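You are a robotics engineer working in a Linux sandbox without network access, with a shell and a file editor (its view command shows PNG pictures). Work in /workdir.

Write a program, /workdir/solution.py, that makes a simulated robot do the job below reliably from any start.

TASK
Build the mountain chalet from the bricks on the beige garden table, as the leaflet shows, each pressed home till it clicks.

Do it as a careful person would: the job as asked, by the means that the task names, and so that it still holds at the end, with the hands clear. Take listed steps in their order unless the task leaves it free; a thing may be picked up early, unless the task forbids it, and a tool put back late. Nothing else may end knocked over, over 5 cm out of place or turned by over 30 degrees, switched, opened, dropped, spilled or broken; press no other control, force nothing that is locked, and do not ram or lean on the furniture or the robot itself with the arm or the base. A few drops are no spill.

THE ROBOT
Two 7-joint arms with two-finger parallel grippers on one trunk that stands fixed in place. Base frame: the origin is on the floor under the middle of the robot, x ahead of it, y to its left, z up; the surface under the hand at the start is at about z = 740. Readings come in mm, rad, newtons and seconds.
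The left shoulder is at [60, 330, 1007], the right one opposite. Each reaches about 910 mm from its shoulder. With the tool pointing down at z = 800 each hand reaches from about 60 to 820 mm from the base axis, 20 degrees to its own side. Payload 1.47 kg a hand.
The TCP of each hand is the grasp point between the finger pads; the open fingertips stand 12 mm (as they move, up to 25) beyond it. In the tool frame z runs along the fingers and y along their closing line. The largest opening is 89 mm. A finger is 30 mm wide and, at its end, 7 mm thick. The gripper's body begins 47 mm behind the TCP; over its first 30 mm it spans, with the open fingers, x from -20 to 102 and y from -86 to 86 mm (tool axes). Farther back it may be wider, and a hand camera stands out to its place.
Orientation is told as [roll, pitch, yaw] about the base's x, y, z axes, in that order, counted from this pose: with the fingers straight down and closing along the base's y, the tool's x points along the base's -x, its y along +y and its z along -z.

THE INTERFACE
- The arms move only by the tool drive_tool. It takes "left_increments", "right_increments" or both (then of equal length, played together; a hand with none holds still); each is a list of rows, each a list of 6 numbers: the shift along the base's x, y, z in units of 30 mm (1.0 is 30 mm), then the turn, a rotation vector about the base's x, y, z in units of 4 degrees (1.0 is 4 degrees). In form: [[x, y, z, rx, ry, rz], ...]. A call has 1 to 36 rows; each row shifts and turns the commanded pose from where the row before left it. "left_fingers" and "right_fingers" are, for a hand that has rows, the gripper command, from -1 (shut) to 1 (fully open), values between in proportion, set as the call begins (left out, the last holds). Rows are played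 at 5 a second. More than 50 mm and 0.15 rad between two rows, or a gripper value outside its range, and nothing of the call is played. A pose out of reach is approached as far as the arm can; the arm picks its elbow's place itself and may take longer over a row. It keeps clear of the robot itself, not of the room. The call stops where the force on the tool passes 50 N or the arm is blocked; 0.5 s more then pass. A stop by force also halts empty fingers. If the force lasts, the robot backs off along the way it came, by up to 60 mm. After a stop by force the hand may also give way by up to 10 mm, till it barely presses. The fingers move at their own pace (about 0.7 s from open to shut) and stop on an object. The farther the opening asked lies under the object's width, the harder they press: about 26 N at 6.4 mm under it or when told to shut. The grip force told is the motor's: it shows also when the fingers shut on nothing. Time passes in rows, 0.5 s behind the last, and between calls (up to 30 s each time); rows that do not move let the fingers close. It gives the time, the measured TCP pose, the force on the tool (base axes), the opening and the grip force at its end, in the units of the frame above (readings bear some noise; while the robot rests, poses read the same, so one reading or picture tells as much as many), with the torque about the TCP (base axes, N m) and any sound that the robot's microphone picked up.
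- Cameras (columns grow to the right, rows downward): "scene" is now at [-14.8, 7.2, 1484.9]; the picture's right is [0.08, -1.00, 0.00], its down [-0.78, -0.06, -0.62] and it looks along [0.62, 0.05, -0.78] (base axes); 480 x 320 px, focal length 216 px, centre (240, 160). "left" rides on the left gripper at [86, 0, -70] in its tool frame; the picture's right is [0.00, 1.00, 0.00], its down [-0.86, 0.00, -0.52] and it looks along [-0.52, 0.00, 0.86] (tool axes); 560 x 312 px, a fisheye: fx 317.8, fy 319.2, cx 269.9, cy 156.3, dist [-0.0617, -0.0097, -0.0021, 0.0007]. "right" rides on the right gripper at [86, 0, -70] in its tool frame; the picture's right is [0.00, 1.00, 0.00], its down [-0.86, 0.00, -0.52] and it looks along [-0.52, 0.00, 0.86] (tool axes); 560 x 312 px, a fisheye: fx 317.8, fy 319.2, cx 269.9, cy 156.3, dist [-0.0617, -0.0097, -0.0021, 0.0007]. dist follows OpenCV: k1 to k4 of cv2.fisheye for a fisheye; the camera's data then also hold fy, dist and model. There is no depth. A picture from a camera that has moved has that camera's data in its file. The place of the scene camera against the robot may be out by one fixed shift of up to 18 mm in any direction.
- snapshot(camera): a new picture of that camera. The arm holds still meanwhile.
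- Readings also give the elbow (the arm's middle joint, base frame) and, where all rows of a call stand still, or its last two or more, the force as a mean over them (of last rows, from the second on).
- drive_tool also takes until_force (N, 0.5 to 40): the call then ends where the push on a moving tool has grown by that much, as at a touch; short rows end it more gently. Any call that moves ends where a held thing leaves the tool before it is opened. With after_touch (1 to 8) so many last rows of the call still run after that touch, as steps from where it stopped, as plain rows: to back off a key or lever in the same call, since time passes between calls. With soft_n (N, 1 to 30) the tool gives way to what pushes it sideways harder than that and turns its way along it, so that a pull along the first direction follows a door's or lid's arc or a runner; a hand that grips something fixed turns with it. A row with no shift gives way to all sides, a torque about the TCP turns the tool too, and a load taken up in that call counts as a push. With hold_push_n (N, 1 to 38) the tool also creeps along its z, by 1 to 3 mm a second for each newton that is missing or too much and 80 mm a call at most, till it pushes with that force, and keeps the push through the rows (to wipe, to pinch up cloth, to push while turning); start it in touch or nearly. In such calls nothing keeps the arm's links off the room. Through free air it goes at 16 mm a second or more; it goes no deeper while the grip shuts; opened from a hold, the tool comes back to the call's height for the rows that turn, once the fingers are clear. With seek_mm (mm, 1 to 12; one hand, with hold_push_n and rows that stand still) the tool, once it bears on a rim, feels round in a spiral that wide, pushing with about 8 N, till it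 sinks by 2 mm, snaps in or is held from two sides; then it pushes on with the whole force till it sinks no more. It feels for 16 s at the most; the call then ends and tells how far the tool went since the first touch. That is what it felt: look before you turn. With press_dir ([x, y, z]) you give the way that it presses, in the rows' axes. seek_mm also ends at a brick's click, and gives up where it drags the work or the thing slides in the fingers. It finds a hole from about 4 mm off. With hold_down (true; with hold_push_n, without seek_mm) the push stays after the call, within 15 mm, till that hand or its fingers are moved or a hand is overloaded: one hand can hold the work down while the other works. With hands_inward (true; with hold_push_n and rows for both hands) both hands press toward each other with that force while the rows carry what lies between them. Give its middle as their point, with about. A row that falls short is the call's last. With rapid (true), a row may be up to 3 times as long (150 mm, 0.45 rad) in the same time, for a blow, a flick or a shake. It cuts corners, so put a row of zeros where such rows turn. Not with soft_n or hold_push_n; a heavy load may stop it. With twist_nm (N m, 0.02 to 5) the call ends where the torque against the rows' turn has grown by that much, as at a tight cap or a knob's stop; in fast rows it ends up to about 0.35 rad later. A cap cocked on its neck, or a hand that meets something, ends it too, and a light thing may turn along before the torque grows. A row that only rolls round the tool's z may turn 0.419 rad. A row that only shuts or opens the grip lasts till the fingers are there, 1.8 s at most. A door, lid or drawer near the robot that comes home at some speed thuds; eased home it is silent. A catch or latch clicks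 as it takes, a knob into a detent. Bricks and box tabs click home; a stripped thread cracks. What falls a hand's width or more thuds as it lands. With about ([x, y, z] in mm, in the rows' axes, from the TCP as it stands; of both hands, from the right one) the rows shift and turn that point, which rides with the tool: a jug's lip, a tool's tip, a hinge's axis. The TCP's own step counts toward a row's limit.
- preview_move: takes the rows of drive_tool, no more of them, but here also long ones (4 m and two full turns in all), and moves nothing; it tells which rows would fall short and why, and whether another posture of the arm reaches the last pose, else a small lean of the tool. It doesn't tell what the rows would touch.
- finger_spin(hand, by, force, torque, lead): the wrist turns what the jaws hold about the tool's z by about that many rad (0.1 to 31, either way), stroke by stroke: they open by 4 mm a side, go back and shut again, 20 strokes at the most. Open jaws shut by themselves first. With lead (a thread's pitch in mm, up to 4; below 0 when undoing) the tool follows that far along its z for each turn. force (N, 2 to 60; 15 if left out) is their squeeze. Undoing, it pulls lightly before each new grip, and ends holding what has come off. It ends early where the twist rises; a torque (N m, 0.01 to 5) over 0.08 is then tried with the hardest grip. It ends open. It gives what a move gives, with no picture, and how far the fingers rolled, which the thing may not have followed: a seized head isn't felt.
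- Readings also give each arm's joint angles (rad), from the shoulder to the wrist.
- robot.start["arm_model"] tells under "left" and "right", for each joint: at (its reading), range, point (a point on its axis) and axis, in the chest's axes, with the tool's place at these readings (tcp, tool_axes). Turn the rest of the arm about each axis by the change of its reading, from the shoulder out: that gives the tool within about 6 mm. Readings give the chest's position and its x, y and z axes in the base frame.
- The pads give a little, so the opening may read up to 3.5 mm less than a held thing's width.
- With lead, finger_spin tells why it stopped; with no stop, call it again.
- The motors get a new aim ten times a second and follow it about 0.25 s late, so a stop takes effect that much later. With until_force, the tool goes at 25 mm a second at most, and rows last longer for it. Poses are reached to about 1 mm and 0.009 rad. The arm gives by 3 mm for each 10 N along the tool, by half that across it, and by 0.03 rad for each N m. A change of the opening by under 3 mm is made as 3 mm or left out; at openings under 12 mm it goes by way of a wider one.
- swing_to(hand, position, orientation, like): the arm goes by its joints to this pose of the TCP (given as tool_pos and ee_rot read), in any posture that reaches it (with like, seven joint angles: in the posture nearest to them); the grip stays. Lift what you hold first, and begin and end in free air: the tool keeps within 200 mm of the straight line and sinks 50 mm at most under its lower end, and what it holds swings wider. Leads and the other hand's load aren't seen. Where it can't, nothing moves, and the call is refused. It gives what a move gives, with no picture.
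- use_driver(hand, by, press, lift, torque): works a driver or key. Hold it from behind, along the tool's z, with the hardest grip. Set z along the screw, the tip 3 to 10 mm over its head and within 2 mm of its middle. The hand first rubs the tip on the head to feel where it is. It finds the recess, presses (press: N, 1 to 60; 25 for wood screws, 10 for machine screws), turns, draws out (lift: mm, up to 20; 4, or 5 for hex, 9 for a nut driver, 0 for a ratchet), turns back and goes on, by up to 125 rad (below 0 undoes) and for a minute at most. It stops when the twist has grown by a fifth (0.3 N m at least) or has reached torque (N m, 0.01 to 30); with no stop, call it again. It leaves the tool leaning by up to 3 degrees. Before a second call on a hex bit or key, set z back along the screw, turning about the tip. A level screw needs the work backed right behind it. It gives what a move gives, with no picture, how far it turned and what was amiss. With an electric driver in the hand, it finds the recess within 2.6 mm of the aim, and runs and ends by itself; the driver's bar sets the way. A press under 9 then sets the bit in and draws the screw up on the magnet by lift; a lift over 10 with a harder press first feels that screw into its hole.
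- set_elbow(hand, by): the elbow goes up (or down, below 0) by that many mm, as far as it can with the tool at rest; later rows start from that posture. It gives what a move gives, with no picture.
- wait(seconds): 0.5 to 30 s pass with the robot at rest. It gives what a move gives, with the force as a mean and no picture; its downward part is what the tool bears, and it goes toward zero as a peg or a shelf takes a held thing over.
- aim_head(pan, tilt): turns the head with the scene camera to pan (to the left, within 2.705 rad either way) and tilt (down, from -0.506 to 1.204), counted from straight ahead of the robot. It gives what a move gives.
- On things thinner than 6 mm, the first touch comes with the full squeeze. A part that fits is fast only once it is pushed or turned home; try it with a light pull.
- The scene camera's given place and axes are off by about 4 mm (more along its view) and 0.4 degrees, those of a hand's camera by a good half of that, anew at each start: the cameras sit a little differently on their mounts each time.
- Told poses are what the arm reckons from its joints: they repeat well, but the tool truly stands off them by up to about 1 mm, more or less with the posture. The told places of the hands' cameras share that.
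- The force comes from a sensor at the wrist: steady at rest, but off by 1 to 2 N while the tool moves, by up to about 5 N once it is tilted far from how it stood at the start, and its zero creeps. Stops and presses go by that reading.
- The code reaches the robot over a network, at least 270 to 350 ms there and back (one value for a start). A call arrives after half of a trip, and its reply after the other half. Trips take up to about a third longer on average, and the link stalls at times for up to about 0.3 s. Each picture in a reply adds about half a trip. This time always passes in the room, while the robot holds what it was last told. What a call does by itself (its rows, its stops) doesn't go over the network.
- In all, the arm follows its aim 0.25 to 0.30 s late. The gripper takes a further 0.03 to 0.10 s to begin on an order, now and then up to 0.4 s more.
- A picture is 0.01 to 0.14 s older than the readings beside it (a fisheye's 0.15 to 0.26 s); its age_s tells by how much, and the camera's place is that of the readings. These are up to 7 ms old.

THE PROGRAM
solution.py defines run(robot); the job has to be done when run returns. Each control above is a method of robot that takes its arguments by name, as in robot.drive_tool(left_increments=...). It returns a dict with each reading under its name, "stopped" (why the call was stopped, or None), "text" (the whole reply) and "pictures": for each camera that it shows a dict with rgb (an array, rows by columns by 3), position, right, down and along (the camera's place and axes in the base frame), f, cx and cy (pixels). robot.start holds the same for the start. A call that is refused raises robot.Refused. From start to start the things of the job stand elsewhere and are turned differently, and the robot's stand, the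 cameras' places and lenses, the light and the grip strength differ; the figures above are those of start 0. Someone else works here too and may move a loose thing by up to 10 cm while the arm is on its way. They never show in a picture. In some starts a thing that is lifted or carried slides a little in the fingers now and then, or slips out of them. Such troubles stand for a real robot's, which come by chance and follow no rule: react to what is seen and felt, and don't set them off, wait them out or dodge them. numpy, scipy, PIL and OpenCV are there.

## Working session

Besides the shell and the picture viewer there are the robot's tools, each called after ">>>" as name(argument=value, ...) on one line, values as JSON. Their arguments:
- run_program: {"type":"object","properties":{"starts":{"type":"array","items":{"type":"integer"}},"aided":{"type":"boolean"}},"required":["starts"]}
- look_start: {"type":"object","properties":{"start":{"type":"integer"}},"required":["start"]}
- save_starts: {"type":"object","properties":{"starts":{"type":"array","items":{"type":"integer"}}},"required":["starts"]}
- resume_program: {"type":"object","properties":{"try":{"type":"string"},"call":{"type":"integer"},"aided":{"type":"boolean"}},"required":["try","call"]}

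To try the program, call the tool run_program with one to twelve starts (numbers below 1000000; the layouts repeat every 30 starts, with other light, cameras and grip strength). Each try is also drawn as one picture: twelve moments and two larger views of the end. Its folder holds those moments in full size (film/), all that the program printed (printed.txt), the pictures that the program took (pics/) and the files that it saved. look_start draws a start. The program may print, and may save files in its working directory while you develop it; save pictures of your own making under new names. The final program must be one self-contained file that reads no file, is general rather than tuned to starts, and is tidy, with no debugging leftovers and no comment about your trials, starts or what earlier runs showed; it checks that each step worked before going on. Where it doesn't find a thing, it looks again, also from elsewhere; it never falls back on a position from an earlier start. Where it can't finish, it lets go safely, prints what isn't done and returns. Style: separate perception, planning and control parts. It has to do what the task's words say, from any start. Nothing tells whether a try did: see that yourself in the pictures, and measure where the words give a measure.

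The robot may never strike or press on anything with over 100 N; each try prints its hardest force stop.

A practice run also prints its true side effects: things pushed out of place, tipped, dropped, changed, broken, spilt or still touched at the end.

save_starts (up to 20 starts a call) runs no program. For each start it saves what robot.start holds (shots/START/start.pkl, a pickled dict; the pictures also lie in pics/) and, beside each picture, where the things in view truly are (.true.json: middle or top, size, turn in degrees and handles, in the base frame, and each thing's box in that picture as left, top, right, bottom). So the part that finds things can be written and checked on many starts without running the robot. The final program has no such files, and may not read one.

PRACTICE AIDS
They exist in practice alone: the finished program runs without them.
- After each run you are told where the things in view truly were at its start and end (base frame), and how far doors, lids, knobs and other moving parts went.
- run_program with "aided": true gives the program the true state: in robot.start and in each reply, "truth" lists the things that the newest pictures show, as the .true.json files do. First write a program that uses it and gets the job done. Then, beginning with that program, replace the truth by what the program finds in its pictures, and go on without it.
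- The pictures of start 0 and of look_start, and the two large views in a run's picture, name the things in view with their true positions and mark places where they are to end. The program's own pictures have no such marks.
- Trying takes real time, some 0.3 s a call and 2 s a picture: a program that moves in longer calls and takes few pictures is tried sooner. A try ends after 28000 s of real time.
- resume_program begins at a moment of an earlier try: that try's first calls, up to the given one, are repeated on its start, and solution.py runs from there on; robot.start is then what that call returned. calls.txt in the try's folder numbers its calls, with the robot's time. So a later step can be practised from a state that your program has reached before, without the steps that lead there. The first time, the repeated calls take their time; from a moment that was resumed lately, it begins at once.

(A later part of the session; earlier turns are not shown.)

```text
truly, at the end (base frame, mm): green base plate middle [639.0, -39.0, 745.0], turned 100.0 degrees; grey two-by-three brick middle [39.0, -625.0, 16.0], turned 119.0 degrees; brown two-by-three brick middle [770.0, -258.0, 752.0], turned 52.0 degrees; grey two-by-three brick middle [642.0, -6.0, 758.0], turned 10.0 degrees; white two-by-three brick middle [784.0, 332.0, 752.0], turned 33.0 degrees; blue two-by-three brick middle [485.0, -361.0, 752.0], turned -7.0 degrees; white two-by-three brick middle [565.0, 231.0, 752.0], turned -86.0 degrees; brown two-by-three brick middle [647.0, -38.0, 758.0], turned -171.0 degrees; brown two-by-three brick middle [618.0, -218.0, 752.0], turned -174.0 degrees; red two-by-three sloped brick middle [511.0, -49.0, 752.0], turned -145.0 degrees; red two-by-three sloped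 brick middle [473.0, 152.0, 752.0], turned -134.0 degrees; yellow two-by-three brick middle [470.0, -260.0, 752.0], turned -101.0 degrees; red two-by-three sloped brick middle [539.0, 312.0, 752.0], turned 69.0 degrees; red two-by-three sloped brick middle [606.0, 401.0, 752.0], turned 23.0 degrees; red two-by-three sloped brick middle [595.0, -291.0, 752.0], turned -180.0 degrees; red two-by-three sloped brick middle [692.0, 289.0, 752.0], turned 128.0 degrees
brown brick: the brick has slipped out of the fingers
grey brick: the brick has slipped out of the fingers
grey brick: the brick has slipped out of the fingers
Not done: 14 bricks are not set in, since a grey brick is nowhere to be seen or reached.
built 2 pics 82 real 1755s cpu 45s {'calls': 186, 'n_calibrate': 2, 'n_pick': 9, 'drops': 3, 'n_back_off': 3, 'n_recover': 6, 'n_set_down': 4, 'n_fill': 2, 'pressFalse': 1, 'pressTrue': 2, 'n_search': 1}

start 123: the program ran to its end; ended at 682 s after 310 calls; force stops 0; side effects: none; picture: runs/018_start123/film.png
truly, at the start (base frame, mm): green base plate middle [505.0, -211.0, 745.0], turned -126.0 degrees; grey two-by-three brick middle [720.0, -92.0, 752.0], turned 70.0 degrees; brown two-by-three brick middle [459.0, -432.0, 752.0], turned 52.0 degrees; grey two-by-three brick middle [621.0, -79.0, 752.0], turned 72.0 degrees; white two-by-three brick middle [780.0, 340.0, 752.0], turned 40.0 degrees; blue two-by-three brick middle [727.0, -306.0, 752.0], turned 119.0 degrees; white two-by-three brick middle [471.0, 65.0, 752.0], turned 8.0 degrees; brown two-by-three brick middle [655.0, 275.0, 752.0], turned 170.0 degrees; brown two-by-three brick middle [653.0, -294.0, 752.0], turned 89.0 degrees; red two-by-three sloped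 brick middle [789.0, -314.0, 752.0], turned 7.0 degrees; red two-by-three sloped brick middle [658.0, 404.0, 752.0], turned -65.0 degrees; yellow two-by-three brick middle [663.0, -174.0, 752.0], turned -129.0 degrees; red two-by-three sloped brick middle [561.0, 293.0, 752.0], turned 29.0 degrees; red two-by-three sloped brick middle [534.0, 199.0, 752.0], turned -73.0 degrees; red two-by-three sloped brick middle [476.0, -341.0, 752.0], turned -173.0 degrees; red two-by-three sloped brick middle [494.0, -74.0, 752.0], turned -12.0 degrees
truly, at the end (base frame, mm): green base plate middle [506.0, -213.0, 745.0], turned -125.0 degrees; grey two-by-three brick middle [494.0, -244.0, 758.0], turned -35.0 degrees; brown two-by-three brick middle [459.0, -432.0, 752.0], turned 52.0 degrees; grey two-by-three brick middle [530.0, -191.0, 758.0], turned 145.0 degrees; white two-by-three brick middle [780.0, 340.0, 752.0], turned 40.0 degrees; blue two-by-three brick middle [512.0, -218.0, 777.0], turned 145.0 degrees; white two-by-three brick middle [401.0, 77.0, 752.0], turned 160.0 degrees; brown two-by-three brick middle [655.0, 275.0, 752.0], turned 170.0 degrees; brown two-by-three brick middle [512.0, -218.0, 758.0], turned -35.0 degrees; red two-by-three sloped brick middle [789.0, -314.0, 752.0], turned 7.0 degrees; red two-by-three sloped brick middle [658.0, 404.0, 752.0], turned -65.0 degrees; yellow two-by-three brick middle [663.0, -174.0, 752.0], turned -129.0 degrees; red two-by-three sloped brick middle [561.0, 293.0, 752.0], turned 29.0 degrees; red two-by-three sloped brick middle [534.0, 199.0, 752.0], turned -73.0 degrees; red two-by-three sloped brick middle [476.0, -341.0, 752.0], turned -173.0 degrees; red two-by-three sloped brick middle [494.0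, -74.0, 752.0], turned -12.0 degrees
brown brick: the brick has slipped out of the fingers
grey brick: the brick has slipped out of the fingers
blue brick: the brick has slipped out of the fingers
white brick: the brick has slipped out of the fingers
Not done: 12 bricks are not set in, since the next white brick could not be set in.
built 4 pics 89 real 1882s cpu 52s {'calls': 213, 'n_calibrate': 2, 'n_pick': 11, 'drops': 4, 'n_back_off': 4, 'n_recover': 7, 'n_set_down': 3, 'n_fill': 4, 'pressTrue': 4, 'pressFalse': 3}

start 124: the program ran to its end; ended at 1274 s after 557 calls; force stops 0; side effects: none; picture: runs/018_start124/film.png
truly, at the start (base frame, mm): green base plate middle [522.0, -9.0, 745.0], turned -157.0 degrees; grey two-by-three brick middle [491.0, 137.0, 752.0], turned -119.0 degrees; brown two-by-three brick middle [703.0, -204.0, 752.0], turned 110.0 degrees; grey two-by-three brick middle [524.0, 219.0, 752.0], turned 177.0 degrees; white two-by-three brick middle [667.0, 269.0, 752.0], turned 122.0 degrees; blue two-by-three brick middle [561.0, -354.0, 752.0], turned -85.0 degrees; white two-by-three brick middle [454.0, 279.0, 752.0], turned -7.0 degrees; brown two-by-three brick middle [588.0, 149.0, 752.0], turned -128.0 degrees; brown two-by-three brick middle [605.0, -176.0, 752.0], turned -121.0 degrees; red two-by-three sloped brick middle [726.0, -50.0, 752.0], turned 16.0 degrees; red two-by-three sloped brick middle [728.0, 76.0, 752.0], turned -29.0 degrees; yellow two-by-three brick middle [508.0, -235.0, 752.0], turned 177.0 degrees; red two-by-three sloped brick middle [791.0, 357.0, 752.0], turned -11.0 degrees; red two-by-three sloped brick middle [477.0, 347.0, 752.0], turned 41.0 degrees; red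 two-by-three sloped brick middle [440.0, -140.0, 752.0], turned 63.0 degrees; red two-by-three sloped brick middle [654.0, 384.0, 752.0], turned -104.0 degrees
truly, at the end (base frame, mm): green base plate middle [524.0, -11.0, 745.0], turned -157.0 degrees; red two-by-three sloped brick middle [497.0, -31.0, 816.0], turned -157.0 degrees; red two-by-three sloped brick middle [542.0, -12.0, 835.0], turned 23.0 degrees; yellow two-by-three brick middle [527.0, -18.0, 816.0], turned 113.0 degrees; red two-by-three sloped brick middle [781.0, 185.0, 750.0], turned -75.0 degrees; red two-by-three sloped brick middle [483.0, -37.0, 797.0], turned -157.0 degrees; grey two-by-two brick middle [660.0, -275.0, 752.0], turned 90.0 degrees
grey brick: the brick has slipped out of the fingers
white brick: the brick has slipped out of the fingers
red sloped brick: the fingers did not get round the brick
red sloped brick: the brick has slipped out of the fingers
red sloped brick: the brick has slipped out of the fingers
red sloped brick: the brick has slipped out of the fingers
red sloped brick: the brick has slipped out of the fingers
Not done: 2 bricks are not set in, since a fallen red sloped brick cannot be taken up.
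built 14 pics 115 real 3852s cpu 76s {'calls': 428, 'n_calibrate': 2, 'n_pick': 28, 'n_fill': 14, 'pressTrue': 14, 'drops': 6, 'n_back_off': 7, 'n_recover': 11, 'n_set_down': 7, 'pressFalse': 1}
```

```bash
cd /workdir
for r in 113 114 115 116 117 118; do echo "## $r"; grep -h "^DROP\|^EXAMINE\|^RIGHT" runs/018_start$r/log.txt | sed 's/ brick//; s/EXAMINE/ EX/; s/RIGHT/  R/; s/ xz.* low/ low/; s/\.0//g' | uniq | head -16 | cut -c1-170; done
```

```text
## 113
DROP D s0 brown
 EX brown mid[ 465.4 -162.4  749.8] tilt1 yaw121 low-0 site[ 225. -209.   10.] | true [465, -162, 752] tilt0
DROP C s1 grey
 EX grey mid[645.8 107.1 759.9] tilt0 yaw73 low10.2 site[-39. -20.  20.] | true [646, 108, 762] tilt0
  R 0.4s grip l [638.2 109.4 780.8] h-197 tw4 ln0 st543 w32 cost4.5 -> l [592.4 -57.6 770.5] h-197 tw19 ln0 st583 tilt0 low-0
 EX grey mid[600.2 -60.4 749.2] tilt0 yaw-107 low-0.5 site[127. -71.   9.] | true [601, -60, 752] tilt0
DROP A s3 blue
 EX blue mid[543.2 321.9 753.4] tilt180 yaw-144 low-0.4 site[-256. -120.   13.] | true [543, 323, 752] tilt180
  R 0.1s grip l [549.8 313.  771.1] h-234 tw-52 ln32 st511 w32 cost3.8 -> l [562.8 258.1 775.8] h-174 tw14 ln56 st300 tilt92 low0
 EX blue mid[577.9 259.4 762.9] tilt90 yaw97 low-0.9 site[-193.  -86.   23.] | true [580, 261, 764] tilt90
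  R 0.2s grip l [583.2 260.  783.1] h-173 tw14 ln15 st518 w32 cost2.7 -> l [569.6 293.9 768.5] h-233 tw-49 ln56 st351 tilt19 low0
 EX blue mid[577.6 259.4 762.4] tilt90 yaw96 low-1.5 site[-193.  -87.   22.] | true [580, 261, 764] tilt90
  R 0.2s grip l [588.6 260.6 780.1] h-174 tw14 ln32 st597 w32 cost4.1 -> l [565.3 258.3 769.4] h-174 tw15 ln45 st307 tilt13 low-0
 EX blue mid[577.5 259.5 762.6] tilt90 yaw96 low-1.5 site[-193.  -87.   23.] | true [580, 261, 764] tilt90
  R 0.2s grip l [588.6 260.5 780.3] h-174 tw14 ln32 st597 w32 cost4.1 -> l [565.3 258.3 769.6] h-174 tw15 ln45 st307 tilt13 low-0
 EX blue mid[577.6 259.5 762.6] tilt90 yaw-84 low-1.3 site[-193.  -87.   23.] | true [580, 261, 764] tilt90
## 114
DROP A s1 grey
 EX grey mid[557.5 181.1 755. ] tilt89 yaw163 low-0.9 site[-181.  -33.   15.] | true [554, 181, 756] tilt90
  R 0.2s grip r [541.1 181.6 766.1] h-182 tw-49 ln56 st530 w48 cost5.5 -> r [500.3  10.4 767. ] h-92 tw50 ln32 st578 tilt1 low0
 EX grey mid[555.4 181.  756. ] tilt88 yaw-179 low-0.2 site[-182.  -35.   16.] | true [554, 181, 756] tilt90
  R 0.3s grip l [545.6 181.3 773.1] h-182 tw15 ln30 st327 w48 cost3.1 -> l [504.9  90.8 772.3] h-242 tw-34 ln32 st551 tilt26 low0
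 EX grey mid[501.3  98.5 749.4] tilt0 yaw118 low-0.4 site[-118. -111.    9.] | true [500, 98, 752] tilt0
DROP C s3 blue
 EX blue mid[760.4  58.1 755.5] tilt90 yaw-109 low-0.4 site[ -4. 126.  16.] | true [761, 56, 756] tilt90
  R 0.2s grip l [758.7  62.9 774.6] h-251 tw-50 ln15 st634 w48 cost3.1 -> l [754.6  75.4 769.2] h-251 tw-50 ln56 st570 tilt49 low0
 EX blue mid[757.   70.6 749.7] tilt0 yaw-70 low-0 site[-17. 127.  10.] | true [756, 70, 752] tilt0
DROP D s5 white
 EX None siteNone | true [637, 49, 777] tilt0
## 115
DROP A s4 white
 EX white mid[508.6 238.1 749.4] tilt0 yaw130 low-0.3 site[-137.  183.    9.] | true [508, 238, 752] tilt0
DROP C s8 red sloped
 EX red sloped mid[538.7  78.8 748.1] tilt141 yaw49 low-0.4 site[-107.   24.    8.] | true [537, 78, 746] tilt140
  R 0.5s grip l [538.7  78.8 767.9] h-131 tw77 ln0 st465 w48 cost1.5 -> l [520.   80.  768.2] h-131 tw78 ln0 st448 tilt141 low-0
 EX red sloped mid[520.9  79.4 748. ] tilt140 yaw50 low-0.5 site[-125.   25.    8.] | true [520, 79, 746] tilt140
  R 0.2s grip r [513.2  70.4 765.7] h-131 tw8 ln56 st393 w48 cost7.7 -> r [463.2  36.9 770.9] h-101 tw37 ln32 st587 tilt52 low0
 EX red sloped mid[461.6  25.  749.8] tilt0 yaw-100 low0.1 site[-185.  -29.   10.] | true [461, 25, 752] tilt0
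DROP B s10 yellow
 EX yellow mid[645.5  66.1 818. ] tilt1 yaw-176 low68 site[-1.  9. 78.] | true [645, 67, 820] tilt1
  R 0.8s grip l [645.5  66.3 837.7] h4 tw-152 ln1 st570 w48 cost1.9 -> l [620.  180.  769.4] h34 tw-131 ln0 st504 tilt0 low0
 EX yellow mid[621.  179.5 749.8] tilt0 yaw34 low0.1 site[-24. 123.  10.] | true [621, 180, 752] tilt0
 EX red sloped mid[ 525.  -173.7  748.6] tilt139 yaw-93 low0.4 site[-124. -229.    9.] | true [525, -172, 746] tilt140
  R 0.1s grip r [ 525.7 -160.6  769.5] h-93 tw67 ln32 st487 w48 cost4.8 -> r [568.8 -77.2 772.1] h-123 tw31 ln56 st366 tilt51 low0
 EX red sloped mid[578.  -64.3 749.3] tilt1 yaw57 low-0.5 site[ -70. -121.    9.] | true [578, -64, 752] tilt0
 EX red sloped mid[451.4 368.  747.9] tilt140 yaw127 low-0.5 site[-189.  314.    8.] | true [452, 367, 746] tilt140
## 116
DROP B s0 brown
 EX brown mid[694.6 125.3 762.8] tilt60 yaw89 low4.3 site[-1.  7. 23.] | true [695, 124, 762] tilt0
  R 0.3s grip l [694.9 135.2 779.9] h88 tw-75 ln30 st568 w48 cost3.9 -> l [587.3  63.9 768.9] h-152 tw55 ln25 st583 tilt5 low0
 EX brown mid[612.8  81.8 753.8] tilt180 yaw-162 low-0.1 site[ 46. -73.  14.] | true None
  R 0.5s grip l [599.5  77.6 767.7] h-162 tw43 ln45 st421 w48 cost4.4 -> l [607.  247.8 774.3] h-132 tw57 ln32 st564 tilt103 low-0
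 EX brown mid[604.2 244.9 755.5] tilt89 yaw69 low-0.6 site[-116.  -89.   15.] | true [603, 244, 756] tilt90
  R 0.3s grip l [593.2 232.7 766.5] h-132 tw59 ln56 st406 w48 cost5.1 -> l [567.  407.8 767. ] h-132 tw39 ln32 st552 tilt1 low0
 EX brown mid[440.1 399.5 749.5] tilt0 yaw-12 low-0.3 site[-263. -260.    9.] | true [440, 399, 752] tilt0
 EX brown mid[600.4 219.9 749. ] tilt1 yaw-11 low-0.9 site[-91. -91.   9.] | true [600, 220, 752] tilt0
 EX brown mid[580.4 239.5 749.3] tilt1 yaw-11 low-0.5 site[-110. -112.    9.] | true [580, 239, 752] tilt0
## 117
 EX brown mid[ 724.4 -163.3  749.9] tilt0 yaw43 low0.3 site[-189.  120.   10.] | true [724, -163, 752] tilt0
DROP C s1 grey
 EX grey mid[ 535.5 -206.9  763.8] tilt90 yaw-153 low-0 site[-2. 69. 24.] | true [536, -209, 764] tilt90
  R 0.4s grip r [ 540.6 -216.7  781.5] h-243 tw-77 ln32 st466 w32 cost3.7 -> r [ 547.7 -251.9  769.4] h-213 tw-42 ln45 st323 tilt13 low-0
 EX grey mid[ 563.5 -260.4  749.6] tilt1 yaw57 low-0.3 site[ -0. 129.  10.] | true [563, -261, 752] tilt0
DROP C s2 grey
 EX grey mid[ 454.6 -130.1  760.5] tilt0 yaw28 low10.8 site[ 33. -38.  20.] | true [454, -130, 762] tilt0
  R 0.4s grip r [ 454.5 -130.1  781.4] h-62 tw91 ln0 st366 w32 cost1.2 -> r [480.  -20.  770.5] h-62 tw81 ln0 st446 tilt0 low0
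 EX grey mid[480.1 -19.9 749.9] tilt1 yaw-153 low0 site[ -43. -122.   10.] | true [480, -20, 752] tilt0
DROP D s3 blue
 EX blue mid[ 521.1 -434.8  753.8] tilt180 yaw-103 low0 site[122. 261.  14.] | true [521, -435, 752] tilt180
  R 0.1s grip r [ 531.9 -437.2  771.5] h-193 tw0 ln32 st551 w32 cost4 -> r [ 528.3 -292.8  775.8] h-133 tw43 ln56 st296 tilt92 low-0
 EX blue mid[ 539.9 -280.7  763.3] tilt90 yaw-42 low-0.6 site[ 32. 135.  23.] | true [541, -279, 764] tilt90
  R 0.3s grip r [ 543.5 -276.7  783.5] h-132 tw42 ln15 st462 w32 cost2.5 -> r [ 583.5 -245.3  768.6] h-162 tw9 ln56 st325 tilt19 low-0
 EX blue mid[ 602.9 -238.5  749.3] tilt0 yaw-72 low-0.4 site[-44. 128.   9.] | true [602, -239, 752] tilt0
DROP C s5 white
## 118
DROP B s2 grey
 EX None siteNone | true [583, 114, 762] tilt0
```

```bash
cd /workdir && wc -l src/*.py dev/debug.py && ls runs | tail -30
```

```text
   283 src/a_head.py
   165 src/b_camera.py
   112 src/c_fit.py
   515 src/d_find.py
   508 src/e_plan.py
   130 src/f_control.py
   427 src/g_job.py
   125 dev/debug.py
  2265 total
013_start70
013_start84
013_start89
014_start0
015_start0
016_start101
016_start102
016_start103
016_start104
016_start105
016_start106
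016_start107
016_start108
016_start109
016_start110
016_start111
016_start112
017_start0
018_start113
018_start114
018_start115
018_start116
018_start117
018_start118
018_start119
018_start120
018_start121
018_start122
018_start123
018_start124
```

```bash
cd /workdir && cat src/a_head.py
```

```text
"""Build the mountain chalet of the leaflet from the loose bricks on the garden table.

Lengths are in mm, angles in degrees and forces in N, all in the robot's base frame.
The parts are: the model, perception, planning, control, and the job that ties them together.
"""
import itertools
from dataclasses import dataclass, replace

import cv2
import numpy as np
from scipy import ndimage
from scipy.optimize import least_squares
from scipy.spatial.transform import Rotation

# ---------------------------------------------------------------------------------------------
# Model: frames, bricks, the chalet and the hand
# ---------------------------------------------------------------------------------------------

TABLE_Z = 740.0
PITCH = 16.0
COURSE = 19.2
PLATE_HEIGHT = 6.4
STUD_HEIGHT = 4.1
STUD_RADIUS = 4.7
HOLE_RADIUS = 2.8
TUBE_RADII = (4.6, 6.5)
WALL = 3.2
SLOPE_LIP = 6.7
PLAY = 0.2
UP = np.array([0.0, 0.0, 1.0])
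LEVEL = np.array([1.0, 1.0, 0.0])
FINGERS_DOWN = np.diag([-1.0, 1.0, -1.0])


def wrap(angle, period=360.0):
    return (angle + period / 2) % period - period / 2


def unit(vector):
    return vector / np.maximum(np.linalg.norm(vector, axis=-1, keepdims=True), 1e-9)


def direction(angle):
    return np.array([np.cos(np.radians(angle)), np.sin(np.radians(angle)), 0.0])


def bearing(vector):
    return float(np.degrees(np.arctan2(vector[1], vector[0])))


def flat_distance(a, b):
    return float(np.hypot(a[0] - b[0], a[1] - b[1]))


def turn(x=0.0, y=0.0, z=0.0):
    """The rotation matrix of a rotation vector."""
    return cv2.Rodrigues(np.radians([float(x), float(y), float(z)]))[0]


@dataclass(frozen=True, eq=False)
class Pose:
    """A frame, given by its origin and its axes (the columns of a rotation matrix)."""
    origin: np.ndarray
    axes: np.ndarray

    @staticmethod
    def flat(x, y, z, yaw=0.0):
        return Pose(np.array([x, y, z], float), turn(z=yaw))

    def __matmul__(self, other):
        return Pose(self.outward(other.origin), self.axes @ other.axes)

    def inverse(self):
        return Pose(-self.origin @ self.axes, self.axes.T)

    def outward(self, points):
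        return np.asarray(points, float) @ self.axes.T + self.origin

    def inward(self, points):
        return (np.asarray(points, float) - self.origin) @ self.axes

    def shifted(self, shift):
        return Pose(self.origin + shift, self.axes)

    def nudged(self, change):
        """Shifted by change[:3] and turned about its origin by change[3:], in the outer axes."""
        return Pose(self.origin + change[:3], turn(*change[3:]) @ self.axes)

    def step_to(self, other):
        """The change by which it has to be nudged to become the other."""
        return np.append(other.origin - self.origin, Pose(other.origin, other.axes @ self.axes.T).rotation)

    def near(self, other, distance, angle):
        return bool((np.linalg.norm(self.step_to(other).reshape(2, 3), axis=1) < (distance, angle)).all())

    @property
    def yaw(self):
        return bearing(self.axes[:, 0])

    @property
    def rotation(self):
        return Rotation.from_matrix(self.axes).as_rotvec(degrees=True)

    @property
    def tilt(self):
        return float(np.degrees(np.arccos(np.clip(self.axes[2, 2], -1, 1))))


HERE = Pose.flat(0, 0, 0)


class Shape:
    """A convex body: an outline in x and z drawn out along y, perhaps with studs on top and tubes below.

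    Its edges are cut into strokes of a few points each, which the pictures are searched for. A
    stroke's polarity tells which of its sides is the darker one, where that is known.
    """
    STROKE = np.linspace(-0.4, 0.4, 5)

    def __init__(self, outline, half_length, studs=(), tubes=(), stroke_length=8.0):
        outline = np.array(outline, float)
        self.height = outline[:, 1].max()
        self.studs = np.array([(x, y, self.height) for x, y in studs]).reshape(-1, 3)
        near, far = (np.insert(outline, 1, y, axis=1) for y in (-half_length, half_length))
        self.corners = np.vstack([near, far])
        after = np.roll(np.arange(len(outline)), -1)
        self.normals = np.vstack([unit(np.cross(near[after] - near, [0, 1, 0])), [0, -1, 0], [0, 1, 0]])
        self.offsets = (self.corners @ self.normals.T).max(0)
        edges = self._lines([*zip(near, far), *zip(near, near[after]), *zip(far, far[after])], stroke_length)
        tops = self.studs + STUD_HEIGHT * UP
        rims = self._rings(tops, STUD_RADIUS)
        groups = [(edges, 0), (rims, -1), (self._rings(tops, HOLE_RADIUS), 1)]
        if len(tubes):
            hollow = (self.corners.max(0) - WALL) * np.array([(1, 1, 0), (1, -1, 0), (-1, -1, 0), (-1, 1, 0)])
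            groups += [(self._lines(zip(hollow, np.roll(hollow, -1, axis=0)), stroke_length), 1)]
            groups += [(self._rings(tubes, radius)[:, ::-1], sign) for radius, sign in zip(TUBE_RADII, (1, -1))]
        self.strokes = np.vstack([strokes for strokes, _ in groups])
        self.polarity = np.concatenate([np.full(len(strokes), sign) for strokes, sign in groups])
        self._sample_faces(stroke_length / 2)
        self.hull = np.vstack([self.corners, rims[:, 2]])
        wire = np.vstack([self.corners, edges[:, 2]])
        self.skin = np.vstack([self.hull, wire, self.faces])
        self.wire = wire - 1.5 * (wire @ self.normals.T > self.offsets - 1e-6) @ self.normals

    def _lines(self, ends, stroke_length):
        strokes = []
        for start, end in ends:
            count = max(1, round(np.linalg.norm(end - start) / stroke_length))
            strokes += [start + np.outer((index + 0.5 + self.STROKE) / count, end - start) for index in range(count)]
        return np.array(strokes)

    def _rings(self, centres, radius):
        arcs = np.array([[direction(60 * (arc + part)) for part in self.STROKE] for arc in range(6)])
        return (np.reshape(centres, (-1, 1, 1, 3)) + radius * arcs).reshape(-1, len(self.STROKE), 3)

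    def _sample_faces(self, spacing):
        samples = []
        for normal, offset in zip(self.normals, self.offsets):
            corners = self.corners[abs(self.corners @ normal - offset) < 1e-6]
            first = unit(np.cross(normal, UP if abs(normal[1]) > 0.5 else [0, 1, 0]))
            second = np.cross(normal, first)
            spans = [np.linspace(low, high, 2 * max(1, round((high - low) / spacing)) + 1)[1::2]
                     for low, high in ((min(corners @ axis), max(corners @ axis))
                                       for axis in (first, second))]
            grid = np.array([offset * normal + a * first + b * second
                             for a, b in itertools.product(*spans)])
            samples.append(grid[self.distance(grid) < 1e-6])
        self.faces = np.vstack(samples)
        self.on_wall = np.repeat(abs(self.normals[:, 2]) < 0.1, [len(face) for face in samples])

    def distance(self, points):
        """How far the points lie outside of the body, at least; negative inside."""
        return (points @ self.normals.T - self.offsets).max(-1)

    def hides(self, eye, points):
        """Which of the points the body or its studs hide from the eye."""
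        rays = eye - points
        room = self.offsets - 0.25 - points @ self.normals.T
        rate = rays @ self.normals.T
        crossing = room / np.where(abs(rate) < 1e-9, 1e-9, rate)
        enter = np.where(rate < 0, crossing, 0).max(1)
        leave = np.where(rate >= 0, crossing, 1).min(1)
        hidden = enter < leave
        if len(self.studs) and eye[2] > self.height + STUD_HEIGHT:
            lower = np.flatnonzero(~hidden & (points[:, 2] < self.height + 0.5))
            for level in (0.3 * STUD_HEIGHT, STUD_HEIGHT):
                along = (self.height + level - points[lower, 2]) / rays[lower, 2]
                passing = points[lower, :2] + along[:, None] * rays[lower, :2]
                gaps = np.linalg.norm(passing[:, None] - self.studs[:, :2], axis=-1)
                hidden[lower[gaps.min(1, initial=np.inf) < STUD_RADIUS]] = True
        return hidden


def studded(columns, rows, height, sloped=False):
    """A brick with its origin under its middle; a sloped one falls toward +x."""
    a = columns * PITCH / 2 - PLAY
    top = [(a, SLOPE_LIP), (0, height)] if sloped else [(a, height)]
    xs, ys = ((np.arange(n) - (n - 1) / 2) * PITCH for n in (columns, rows))
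    studs = [(x, y) for x in xs for y in ys if x < 0 or not sloped]
    tubes = [(x - PITCH / 2, y - PITCH / 2, 0) for x in xs[1:] for y in ys[1:] if height == COURSE]
    return Shape([(-a, 0), (-a, height), *top[::-1], (a, 0)], rows * PITCH / 2 - PLAY, studs, tubes)


@dataclass(frozen=True, eq=False)
class Kind:
    name: str
    colour: str
    shape: Shape
    symmetry: float


BRICK = studded(2, 3, COURSE)
GREY, BROWN, WHITE, BLUE, YELLOW = (Kind(f"{colour} brick", colour, BRICK, 180)
                                    for colour in ("grey", "brown", "white", "blue", "yellow"))
SLOPE = Kind("red sloped brick", "red", studded(2, 3, COURSE, sloped=True), 360)
CHIMNEY = Kind("small grey brick", "grey", studded(2, 2, COURSE), 90)
PLATE = Kind("green base plate", "green", studded(8, 6, PLATE_HEIGHT), 180)
LEAFLET = Kind("leaflet", "white", Shape([(0, 0), (158, 285), (316, 0)], 210, stroke_length=24), 360)
LOOSE_KINDS = (GREY, BROWN, WHITE, BLUE, YELLOW, SLOPE, CHIMNEY)


@dataclass(frozen=True, eq=False)
class Part:
    """A brick of some kind at some pose."""
    kind: Kind
    pose: Pose

    @property
    def standing(self):
        return self.pose.tilt < 6 and self.pose.origin[2] < TABLE_Z + 3

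    def on_table(self):
        return Part(self.kind, Pose.flat(*self.middle[:2], TABLE_Z, self.pose.yaw))

    def shifted(self, shift):
        return Part(self.kind, self.pose.shifted(shift))

    def within(self, frame):
        return Part(self.kind, frame @ self.pose)

    @property
    def middle(self):
        return self.pose.outward(self.kind.shape.height / 2 * UP)

    @property
    def hull(self):
        return self.pose.outward(self.kind.shape.hull)


def symmetries(kind):
    return [Pose.flat(0, 0, 0, yaw) for yaw in np.arange(0, 360, kind.symmetry)]


def seat(kind, course, column, row=0.5):
    """A brick's place on the plate; column and row count studs from the plate's middle."""
    yaw = 180 if kind is SLOPE and column < 0 else 0
    return Part(kind, Pose.flat(column * PITCH, row * PITCH, PLATE_HEIGHT + course * COURSE, yaw))


# Steps 2 to 8 of the leaflet. Within a step the middle goes first, so that no brick has to be
# fitted between two others.
CHALET = (
    seat(BROWN, 0, 0), seat(GREY, 0, -2), seat(GREY, 0, 2),
    seat(BLUE, 1, 0), seat(WHITE, 1, -2), seat(WHITE, 1, 2),
    seat(BROWN, 2, -1), seat(BROWN, 2, 1),
    seat(SLOPE, 2, -3), seat(SLOPE, 2, 3),
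    seat(YELLOW, 3, 0), seat(SLOPE, 3, -2), seat(SLOPE, 3, 2),
    seat(SLOPE, 4, -1), seat(SLOPE, 4, 1),
    seat(CHIMNEY, 5, 0, row=1),
)
BARE_PLATE = Part(PLATE, HERE)


def studs_under(seat):
    studs = np.vstack([part.pose.outward(part.kind.shape.studs) for part in (BARE_PLATE, *CHALET)])
    return int((seat.kind.shape.distance(seat.pose.inward(studs + UP)) < 0).sum())


def fingertip_reach(opening):
    """How far the fingertips stand beyond the TCP at an opening."""
    return float(np.interp(opening, (0, 30, 48, 64, 76, 89), (24.7, 25.0, 23.7, 20.8, 17.5, 12.6)))
```

```bash
cd /workdir && cat src/b_camera.py src/c_fit.py
```

```text
# ---------------------------------------------------------------------------------------------
# Perception
# ---------------------------------------------------------------------------------------------


def camera_pose(picture):
    axes = np.array([picture["right"], picture["down"], picture["along"]], float).T
    return Pose(np.array(picture["position"], float), Rotation.from_matrix(axes).as_matrix())


class Lens:
    """Maps between pixels and directions in the camera's own frame."""

    def __init__(self, picture):
        self.focal = np.array([picture["f"], picture.get("fy", picture["f"])])
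        self.centre = np.array([picture["cx"], picture["cy"]])
        self.fisheye = picture.get("dist")
        rows, columns = picture["rgb"].shape[:2]
        self.rays = self._rays(np.dstack(np.meshgrid(np.arange(columns), np.arange(rows))))

    def _spread(self, angle):
        return 1 + angle ** 2 * np.polyval(self.fisheye[::-1], angle ** 2)

    def _rays(self, pixels):
        plane = (pixels - self.centre) / self.focal
        if self.fisheye is None:
            return unit(np.dstack([plane, np.ones(plane.shape[:2])]))
        angle = radius = np.linalg.norm(plane, axis=-1)
        for _ in range(10):
            angle = radius / self._spread(angle)
        return np.dstack([unit(plane) * np.sin(angle)[..., None], np.cos(angle)])

    def project(self, points):
        if self.fisheye is None:
            return self.centre + self.focal * points[..., :2] / np.maximum(points[..., 2:], 1.0)
        radius = np.maximum(np.hypot(points[..., 0], points[..., 1]), 1e-9)
        angle = np.minimum(np.arctan2(radius, points[..., 2]), 1.5)
        scale = angle * self._spread(angle) / radius
        return self.centre + self.focal * points[..., :2] * scale[..., None]


def finger_outlines(opening):
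    """Convex pieces, in the tool frame, that cover what the hand's camera sees of its fingers."""
    tip, pad = fingertip_reach(opening), opening / 2
    sections = (((tip, 10, pad, pad + 7), (tip - 18, 16, pad, pad + 8)),
                ((tip - 16, 16, pad, pad + 12), (tip - 38, 16, pad, pad + 13)),
                ((tip - 32, 17, pad + 3, pad + 20), (tip - 55, 17, pad - 3, pad + 42)))
    return [np.array([(sign * x, side * y, z) for z, x, *ys in piece for y in ys for sign in (-1, 1)])
            for piece in sections for side in (-1, 1)]


COLOURS = ("table", "grey", "brown", "red", "yellow", "green", "blue", "other")
LABEL = {name: index for index, name in enumerate(COLOURS)}


def label_colours(redness, blueness, lightness):
    """Names each pixel's colour from the logarithms of its ratios to the table's colour."""
    neutral = (blueness > 0.09) & (redness < 0.25 * blueness - 0.06) & (redness > -0.3)
    rules = (
        ("green", (redness + 0.5 * blueness < -0.3) & (blueness < 0.15)),
        ("blue", blueness > 0.42),
        ("yellow", (blueness < -0.3) & (redness > 0.08)),
        ("red", (redness > 0.52) | ((redness + blueness > 0.3) & (redness > 0.1) & (lightness > -0.7))),
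        ("brown", (lightness < -0.6) & (redness > 0.03) & (redness + 0.4 * blueness > 0.1)),
        ("grey", neutral),
        ("table", (abs(redness) < 0.14) & (abs(blueness) < 0.16)),
    )
    return np.select([rule for _, rule in rules], [LABEL[name] for name, _ in rules], LABEL["other"])


class View:
    """One picture with its camera, its colours named, and the fingers masked out."""

    def __init__(self, picture, lens, camera, tool=None, opening=0.0, table_colour=None):
        self.lens, self.camera, self.tool, self.opening = lens, camera, tool, opening
        self.rgb = cv2.GaussianBlur(picture["rgb"].astype(np.float32), (0, 0), 0.7)
        self.size = np.array(self.rgb.shape[1::-1])
        self.fingers = np.zeros(self.rgb.shape[:2], bool)
        if tool is not None:
            for piece in finger_outlines(opening):
                self.fingers |= self.fill(tool.outward(piece))
        self.table_colour = self._table_colour(table_colour)
        ratios = np.log((self.rgb + 8) / (self.table_colour + 8))
        red, green, blue = np.moveaxis(ratios, -1, 0)
        lightness = (red + green + blue) / 3
        self.labels = label_colours(red - green, blue - green, lightness)
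        self.bareness = self.coloured("table") * np.clip((lightness + 0.75) / 0.4, 0, 1)
        self.whiteness = lightness + 2 * (red - blue)

    def _table_colour(self, expected):
        """The commonest warm hue where the table lies, or the commonest near the one expected."""
        ground = self.on_plane(TABLE_Z)[::3, ::3]
        pixels = self.rgb[::3, ::3]
        hues = np.log((pixels[..., ::2] + 8) / (pixels[..., 1:2] + 8))
        usable = ~self.fingers[::3, ::3] & (pixels[..., 1] > 40)
        if expected is None:
            usable &= (abs(ground[..., 0] - 620) < 130) & (abs(ground[..., 1]) < 480)
        else:
            usable &= np.linalg.norm(hues - np.log((expected[::2] + 8) / (expected[1] + 8)), axis=-1) < 0.09
        if usable.sum() < 200:
            return np.median(pixels.reshape(-1, 3), axis=0) if expected is None else expected
        hues, pixels = hues[usable], pixels[usable]
        common = np.median(hues, axis=0)
        for width in (0.12, 0.06, 0.04):
            gaps = np.linalg.norm(hues - common, axis=-1)
            alike = gaps <= max(width, np.percentile(gaps, 10))
            common = hues[alike].mean(0)
        return np.median(pixels[alike], axis=0)

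    def coloured(self, colour):
        """The pixels of a colour. White and grey count as one: only whole bricks tell them apart."""
        return self.labels == LABEL["grey" if colour == "white" else colour]

    def project(self, points):
        return self.lens.project(self.camera.inward(points))

    def on_plane(self, height, where=slice(None)):
        """Where the rays of the pixels meet a level plane."""
        rays = self.lens.rays[where] @ self.camera.axes.T
        return self.camera.origin + rays * (height - self.camera.origin[2]) / np.minimum(rays[..., 2:], -0.02)

    def fill(self, points):
        """The mask of the convex outline of these points."""
        mask = np.zeros(self.rgb.shape[:2], np.uint8)
        outline = cv2.convexHull(np.round(16 * np.clip(self.project(points), -2000, 2000)).astype(np.int32))
        return cv2.fillConvexPoly(mask, outline, 1, shift=4).astype(bool)

    def read(self, image, pixels):
        columns, rows = np.moveaxis(np.clip(np.round(pixels).astype(int), 0, self.size - 1), -1, 0)
        return image[rows, columns]

    def frames(self, pixels):
        return ((pixels >= 2) & (pixels < self.size - 2)).all(-1)

    def shows(self, pixels):
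        return self.frames(pixels) & ~self.read(self.fingers, pixels)

    def unhidden(self, points, parts):
        clear = np.ones(len(points), bool)
        for part in parts:
            clear[clear] = ~part.kind.shape.hides(part.pose.inward(self.camera.origin),
                                                  part.pose.inward(points[clear]))
        return clear

    def sees(self, points, parts):
        """Which points are in the picture and hidden neither by the fingers nor by the parts."""
        pixels = self.project(points)
        in_tool = self.tool.inward(points)
        between_pads = (abs(in_tool[:, 1]) < self.opening / 2 + 1.5) & (in_tool[:, 2] < 40)
        return (self.shows(pixels) | self.frames(pixels) & between_pads) & self.unhidden(points, parts)


class HandCamera:
    """Makes views of a hand camera's pictures, with what has been learnt of its mount."""

    def __init__(self, picture, tool):
        self.lens = Lens(picture)
        self.told_mount = self.mount = tool.inverse() @ camera_pose(picture)
        self.table_colour = None

    def view(self, picture, opening):
        tool = camera_pose(picture) @ self.told_mount.inverse()
        return View(picture, self.lens, tool @ self.mount, tool, opening, self.table_colour)


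class Track:
    """The edges of a rigid group of parts that one view should show, and where it does show them."""

    def __init__(self, view, parts, pose, blockers=()):
        self.view = view
        strokes = np.vstack([part.pose.outward(part.kind.shape.strokes) for part in parts])
        polarity = np.concatenate([part.kind.shape.polarity for part in parts])
        scene = [*blockers, *(part.within(pose) for part in parts)]
        placed = pose.outward(strokes)
        seen = view.sees(placed[:, ::2].reshape(-1, 3), scene).reshape(-1, 3).all(1)
        scale = view.lens.focal[0] / np.linalg.norm(placed[:, 2] - view.camera.origin, axis=-1)
        seen &= (polarity >= 0) | (scale > 1.2)
        self.strokes, self.polarity, self.scale = strokes[seen], polarity[seen], scale[seen]
        self.found = self.normals = self.weights = None

    def pixels(self, relative):
        """The strokes' middles in the picture, given the parts' pose in the camera's frame."""
        return self.view.lens.project(relative.outward(self.strokes[:, 2]))

    def contrast(self, relative, offsets):
        """How strongly the colour changes across each stroke, at these offsets in pixels."""
        points = self.view.lens.project(relative.outward(self.strokes))
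        along = unit(np.gradient(points, axis=1))
        normals = np.stack([-along[..., 1], along[..., 0]], -1)
        self.normals = normals[:, 2]
        steps = np.concatenate([offsets[:1] - (1.0, 0.5), offsets, offsets[-1:] + (0.5, 1.0)])
        probes = (points[:, :, None] + normals[:, :, None] * steps[:, None]).astype(np.float32)
        probes = probes.reshape(len(points), -1, 2)
        colours = cv2.remap(self.view.rgb, probes[..., 0], probes[..., 1], cv2.INTER_LINEAR,
                            borderMode=cv2.BORDER_REPLICATE)
        colours = colours.reshape(len(points), -1, len(steps), 3).mean(1)
        change = (colours[:, 3:-1] - colours[:, 1:-3]) / (colours.mean((1, 2), keepdims=True) + 25)
        grey = change.sum(-1) / np.sqrt(3)
        plain = np.sqrt(grey ** 2 + 4 * np.maximum((change ** 2).sum(-1) - grey ** 2, 0))
        return np.where(self.polarity[:, None] == 0, plain, np.maximum(self.polarity[:, None] * grey, 0))

    def search(self, relative, reach):
        """Looks for each stroke's edge up to reach mm to either side."""
        widths = np.clip(reach * self.scale, 1.5, 12.0)
        offsets = np.arange(-np.ceil(widths.max()) - 1, np.ceil(widths.max()) + 1.1, 0.5)
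        contrast = self.contrast(relative, offsets)
        before, middle, after = contrast[:, :-2], contrast[:, 1:-1], contrast[:, 2:]
        nearness = np.maximum(1 - 0.7 * (offsets[1:-1] / widths[:, None]) ** 2, 0)
        merit = np.where((middle > before) & (middle >= after), middle * nearness, 0)
        best = np.arange(len(merit)), merit.argmax(1)
        curve = np.minimum(before[best] - 2 * middle[best] + after[best], -1e-6)
        offset = offsets[1:-1][best[1]] + np.clip(0.25 * (before[best] - after[best]) / curve, -0.25, 0.25)
        self.found = self.pixels(relative) + self.normals * offset[:, None]
        strength = np.where(merit[best] > 0, middle[best], 0)
        self.weights = strength ** 2 / (strength ** 2 + 0.06 ** 2)

    def misses(self, relative):
        return ((self.pixels(relative) - self.found) * self.normals).sum(-1)

    def support(self, relative):
        """The share of the strokes that lie on an edge of the picture."""
        if len(self.strokes) < 8:
            return 0.0
        self.search(relative, 1.0)
        slack = np.maximum(0.45 * self.scale, 0.6)
        return float(np.mean(self.weights * np.exp(-0.5 * (self.misses(relative) / slack) ** 2)))


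def adjust(tracks, relatives, spreads, reaches, start=None):
    """Finds the parameters that lay the tracks on their pictures' edges.

    relatives(parameters) gives each track's pose in its camera's frame. The parameters are
    expected within spreads of zero; those with no spread stay as they are.
    """
    spreads = np.asarray(spreads, float)
    values = np.zeros(len(spreads)) if start is None else np.array(start, float)
    free = np.flatnonzero(spreads > 0)
    used = [index for index, track in enumerate(tracks) if len(track.strokes) >= 8]
    if not used:
        return values

    def misses(parameters):
        poses = relatives(parameters)
        return np.concatenate([tracks[index].misses(poses[index]) for index in used])

    scale = np.concatenate([tracks[index].scale for index in used])
    for reach in reaches:
        poses = relatives(values)
        for index in used:
            tracks[index].search(poses[index], reach)
        weights = np.concatenate([tracks[index].weights for index in used])
        miss = misses(values)
        slopes = np.array([misses(values + 0.05 * step) - miss for step in np.eye(len(values))[free]]).T / 0.05
        slack = np.maximum(0.35 * reach * scale, 0.5)
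        change = np.zeros(len(free))
        for _ in range(5):
            trust = 0.5 * weights / (1 + ((miss + slopes @ change) / slack) ** 2) ** 2
            normal = slopes.T @ (slopes * trust[:, None]) + np.diag(spreads[free] ** -2)
            change = -np.linalg.solve(normal, slopes.T @ (trust * miss) + values[free] / spreads[free] ** 2)
        values[free] += change
    return values


def fit_pose(views, parts, guess, spreads, reaches, blockers=(), start=None):
    """Fits a rigid group of parts to the edges in the views; gives its pose and its support."""
    first = guess if start is None else guess.nudged(start)
    tracks = [Track(view, parts, first, blockers) for view in views]

    def relatives(change):
        return [view.camera.inverse() @ guess.nudged(change) for view in views]

    change = adjust(tracks, relatives, spreads, reaches, start)
    supports = [track.support(relative) for track, relative in zip(tracks, relatives(change))]
    counts = [len(track.strokes) + 1e-6 for track in tracks]
    return guess.nudged(change), float(np.average(supports, weights=counts))
```

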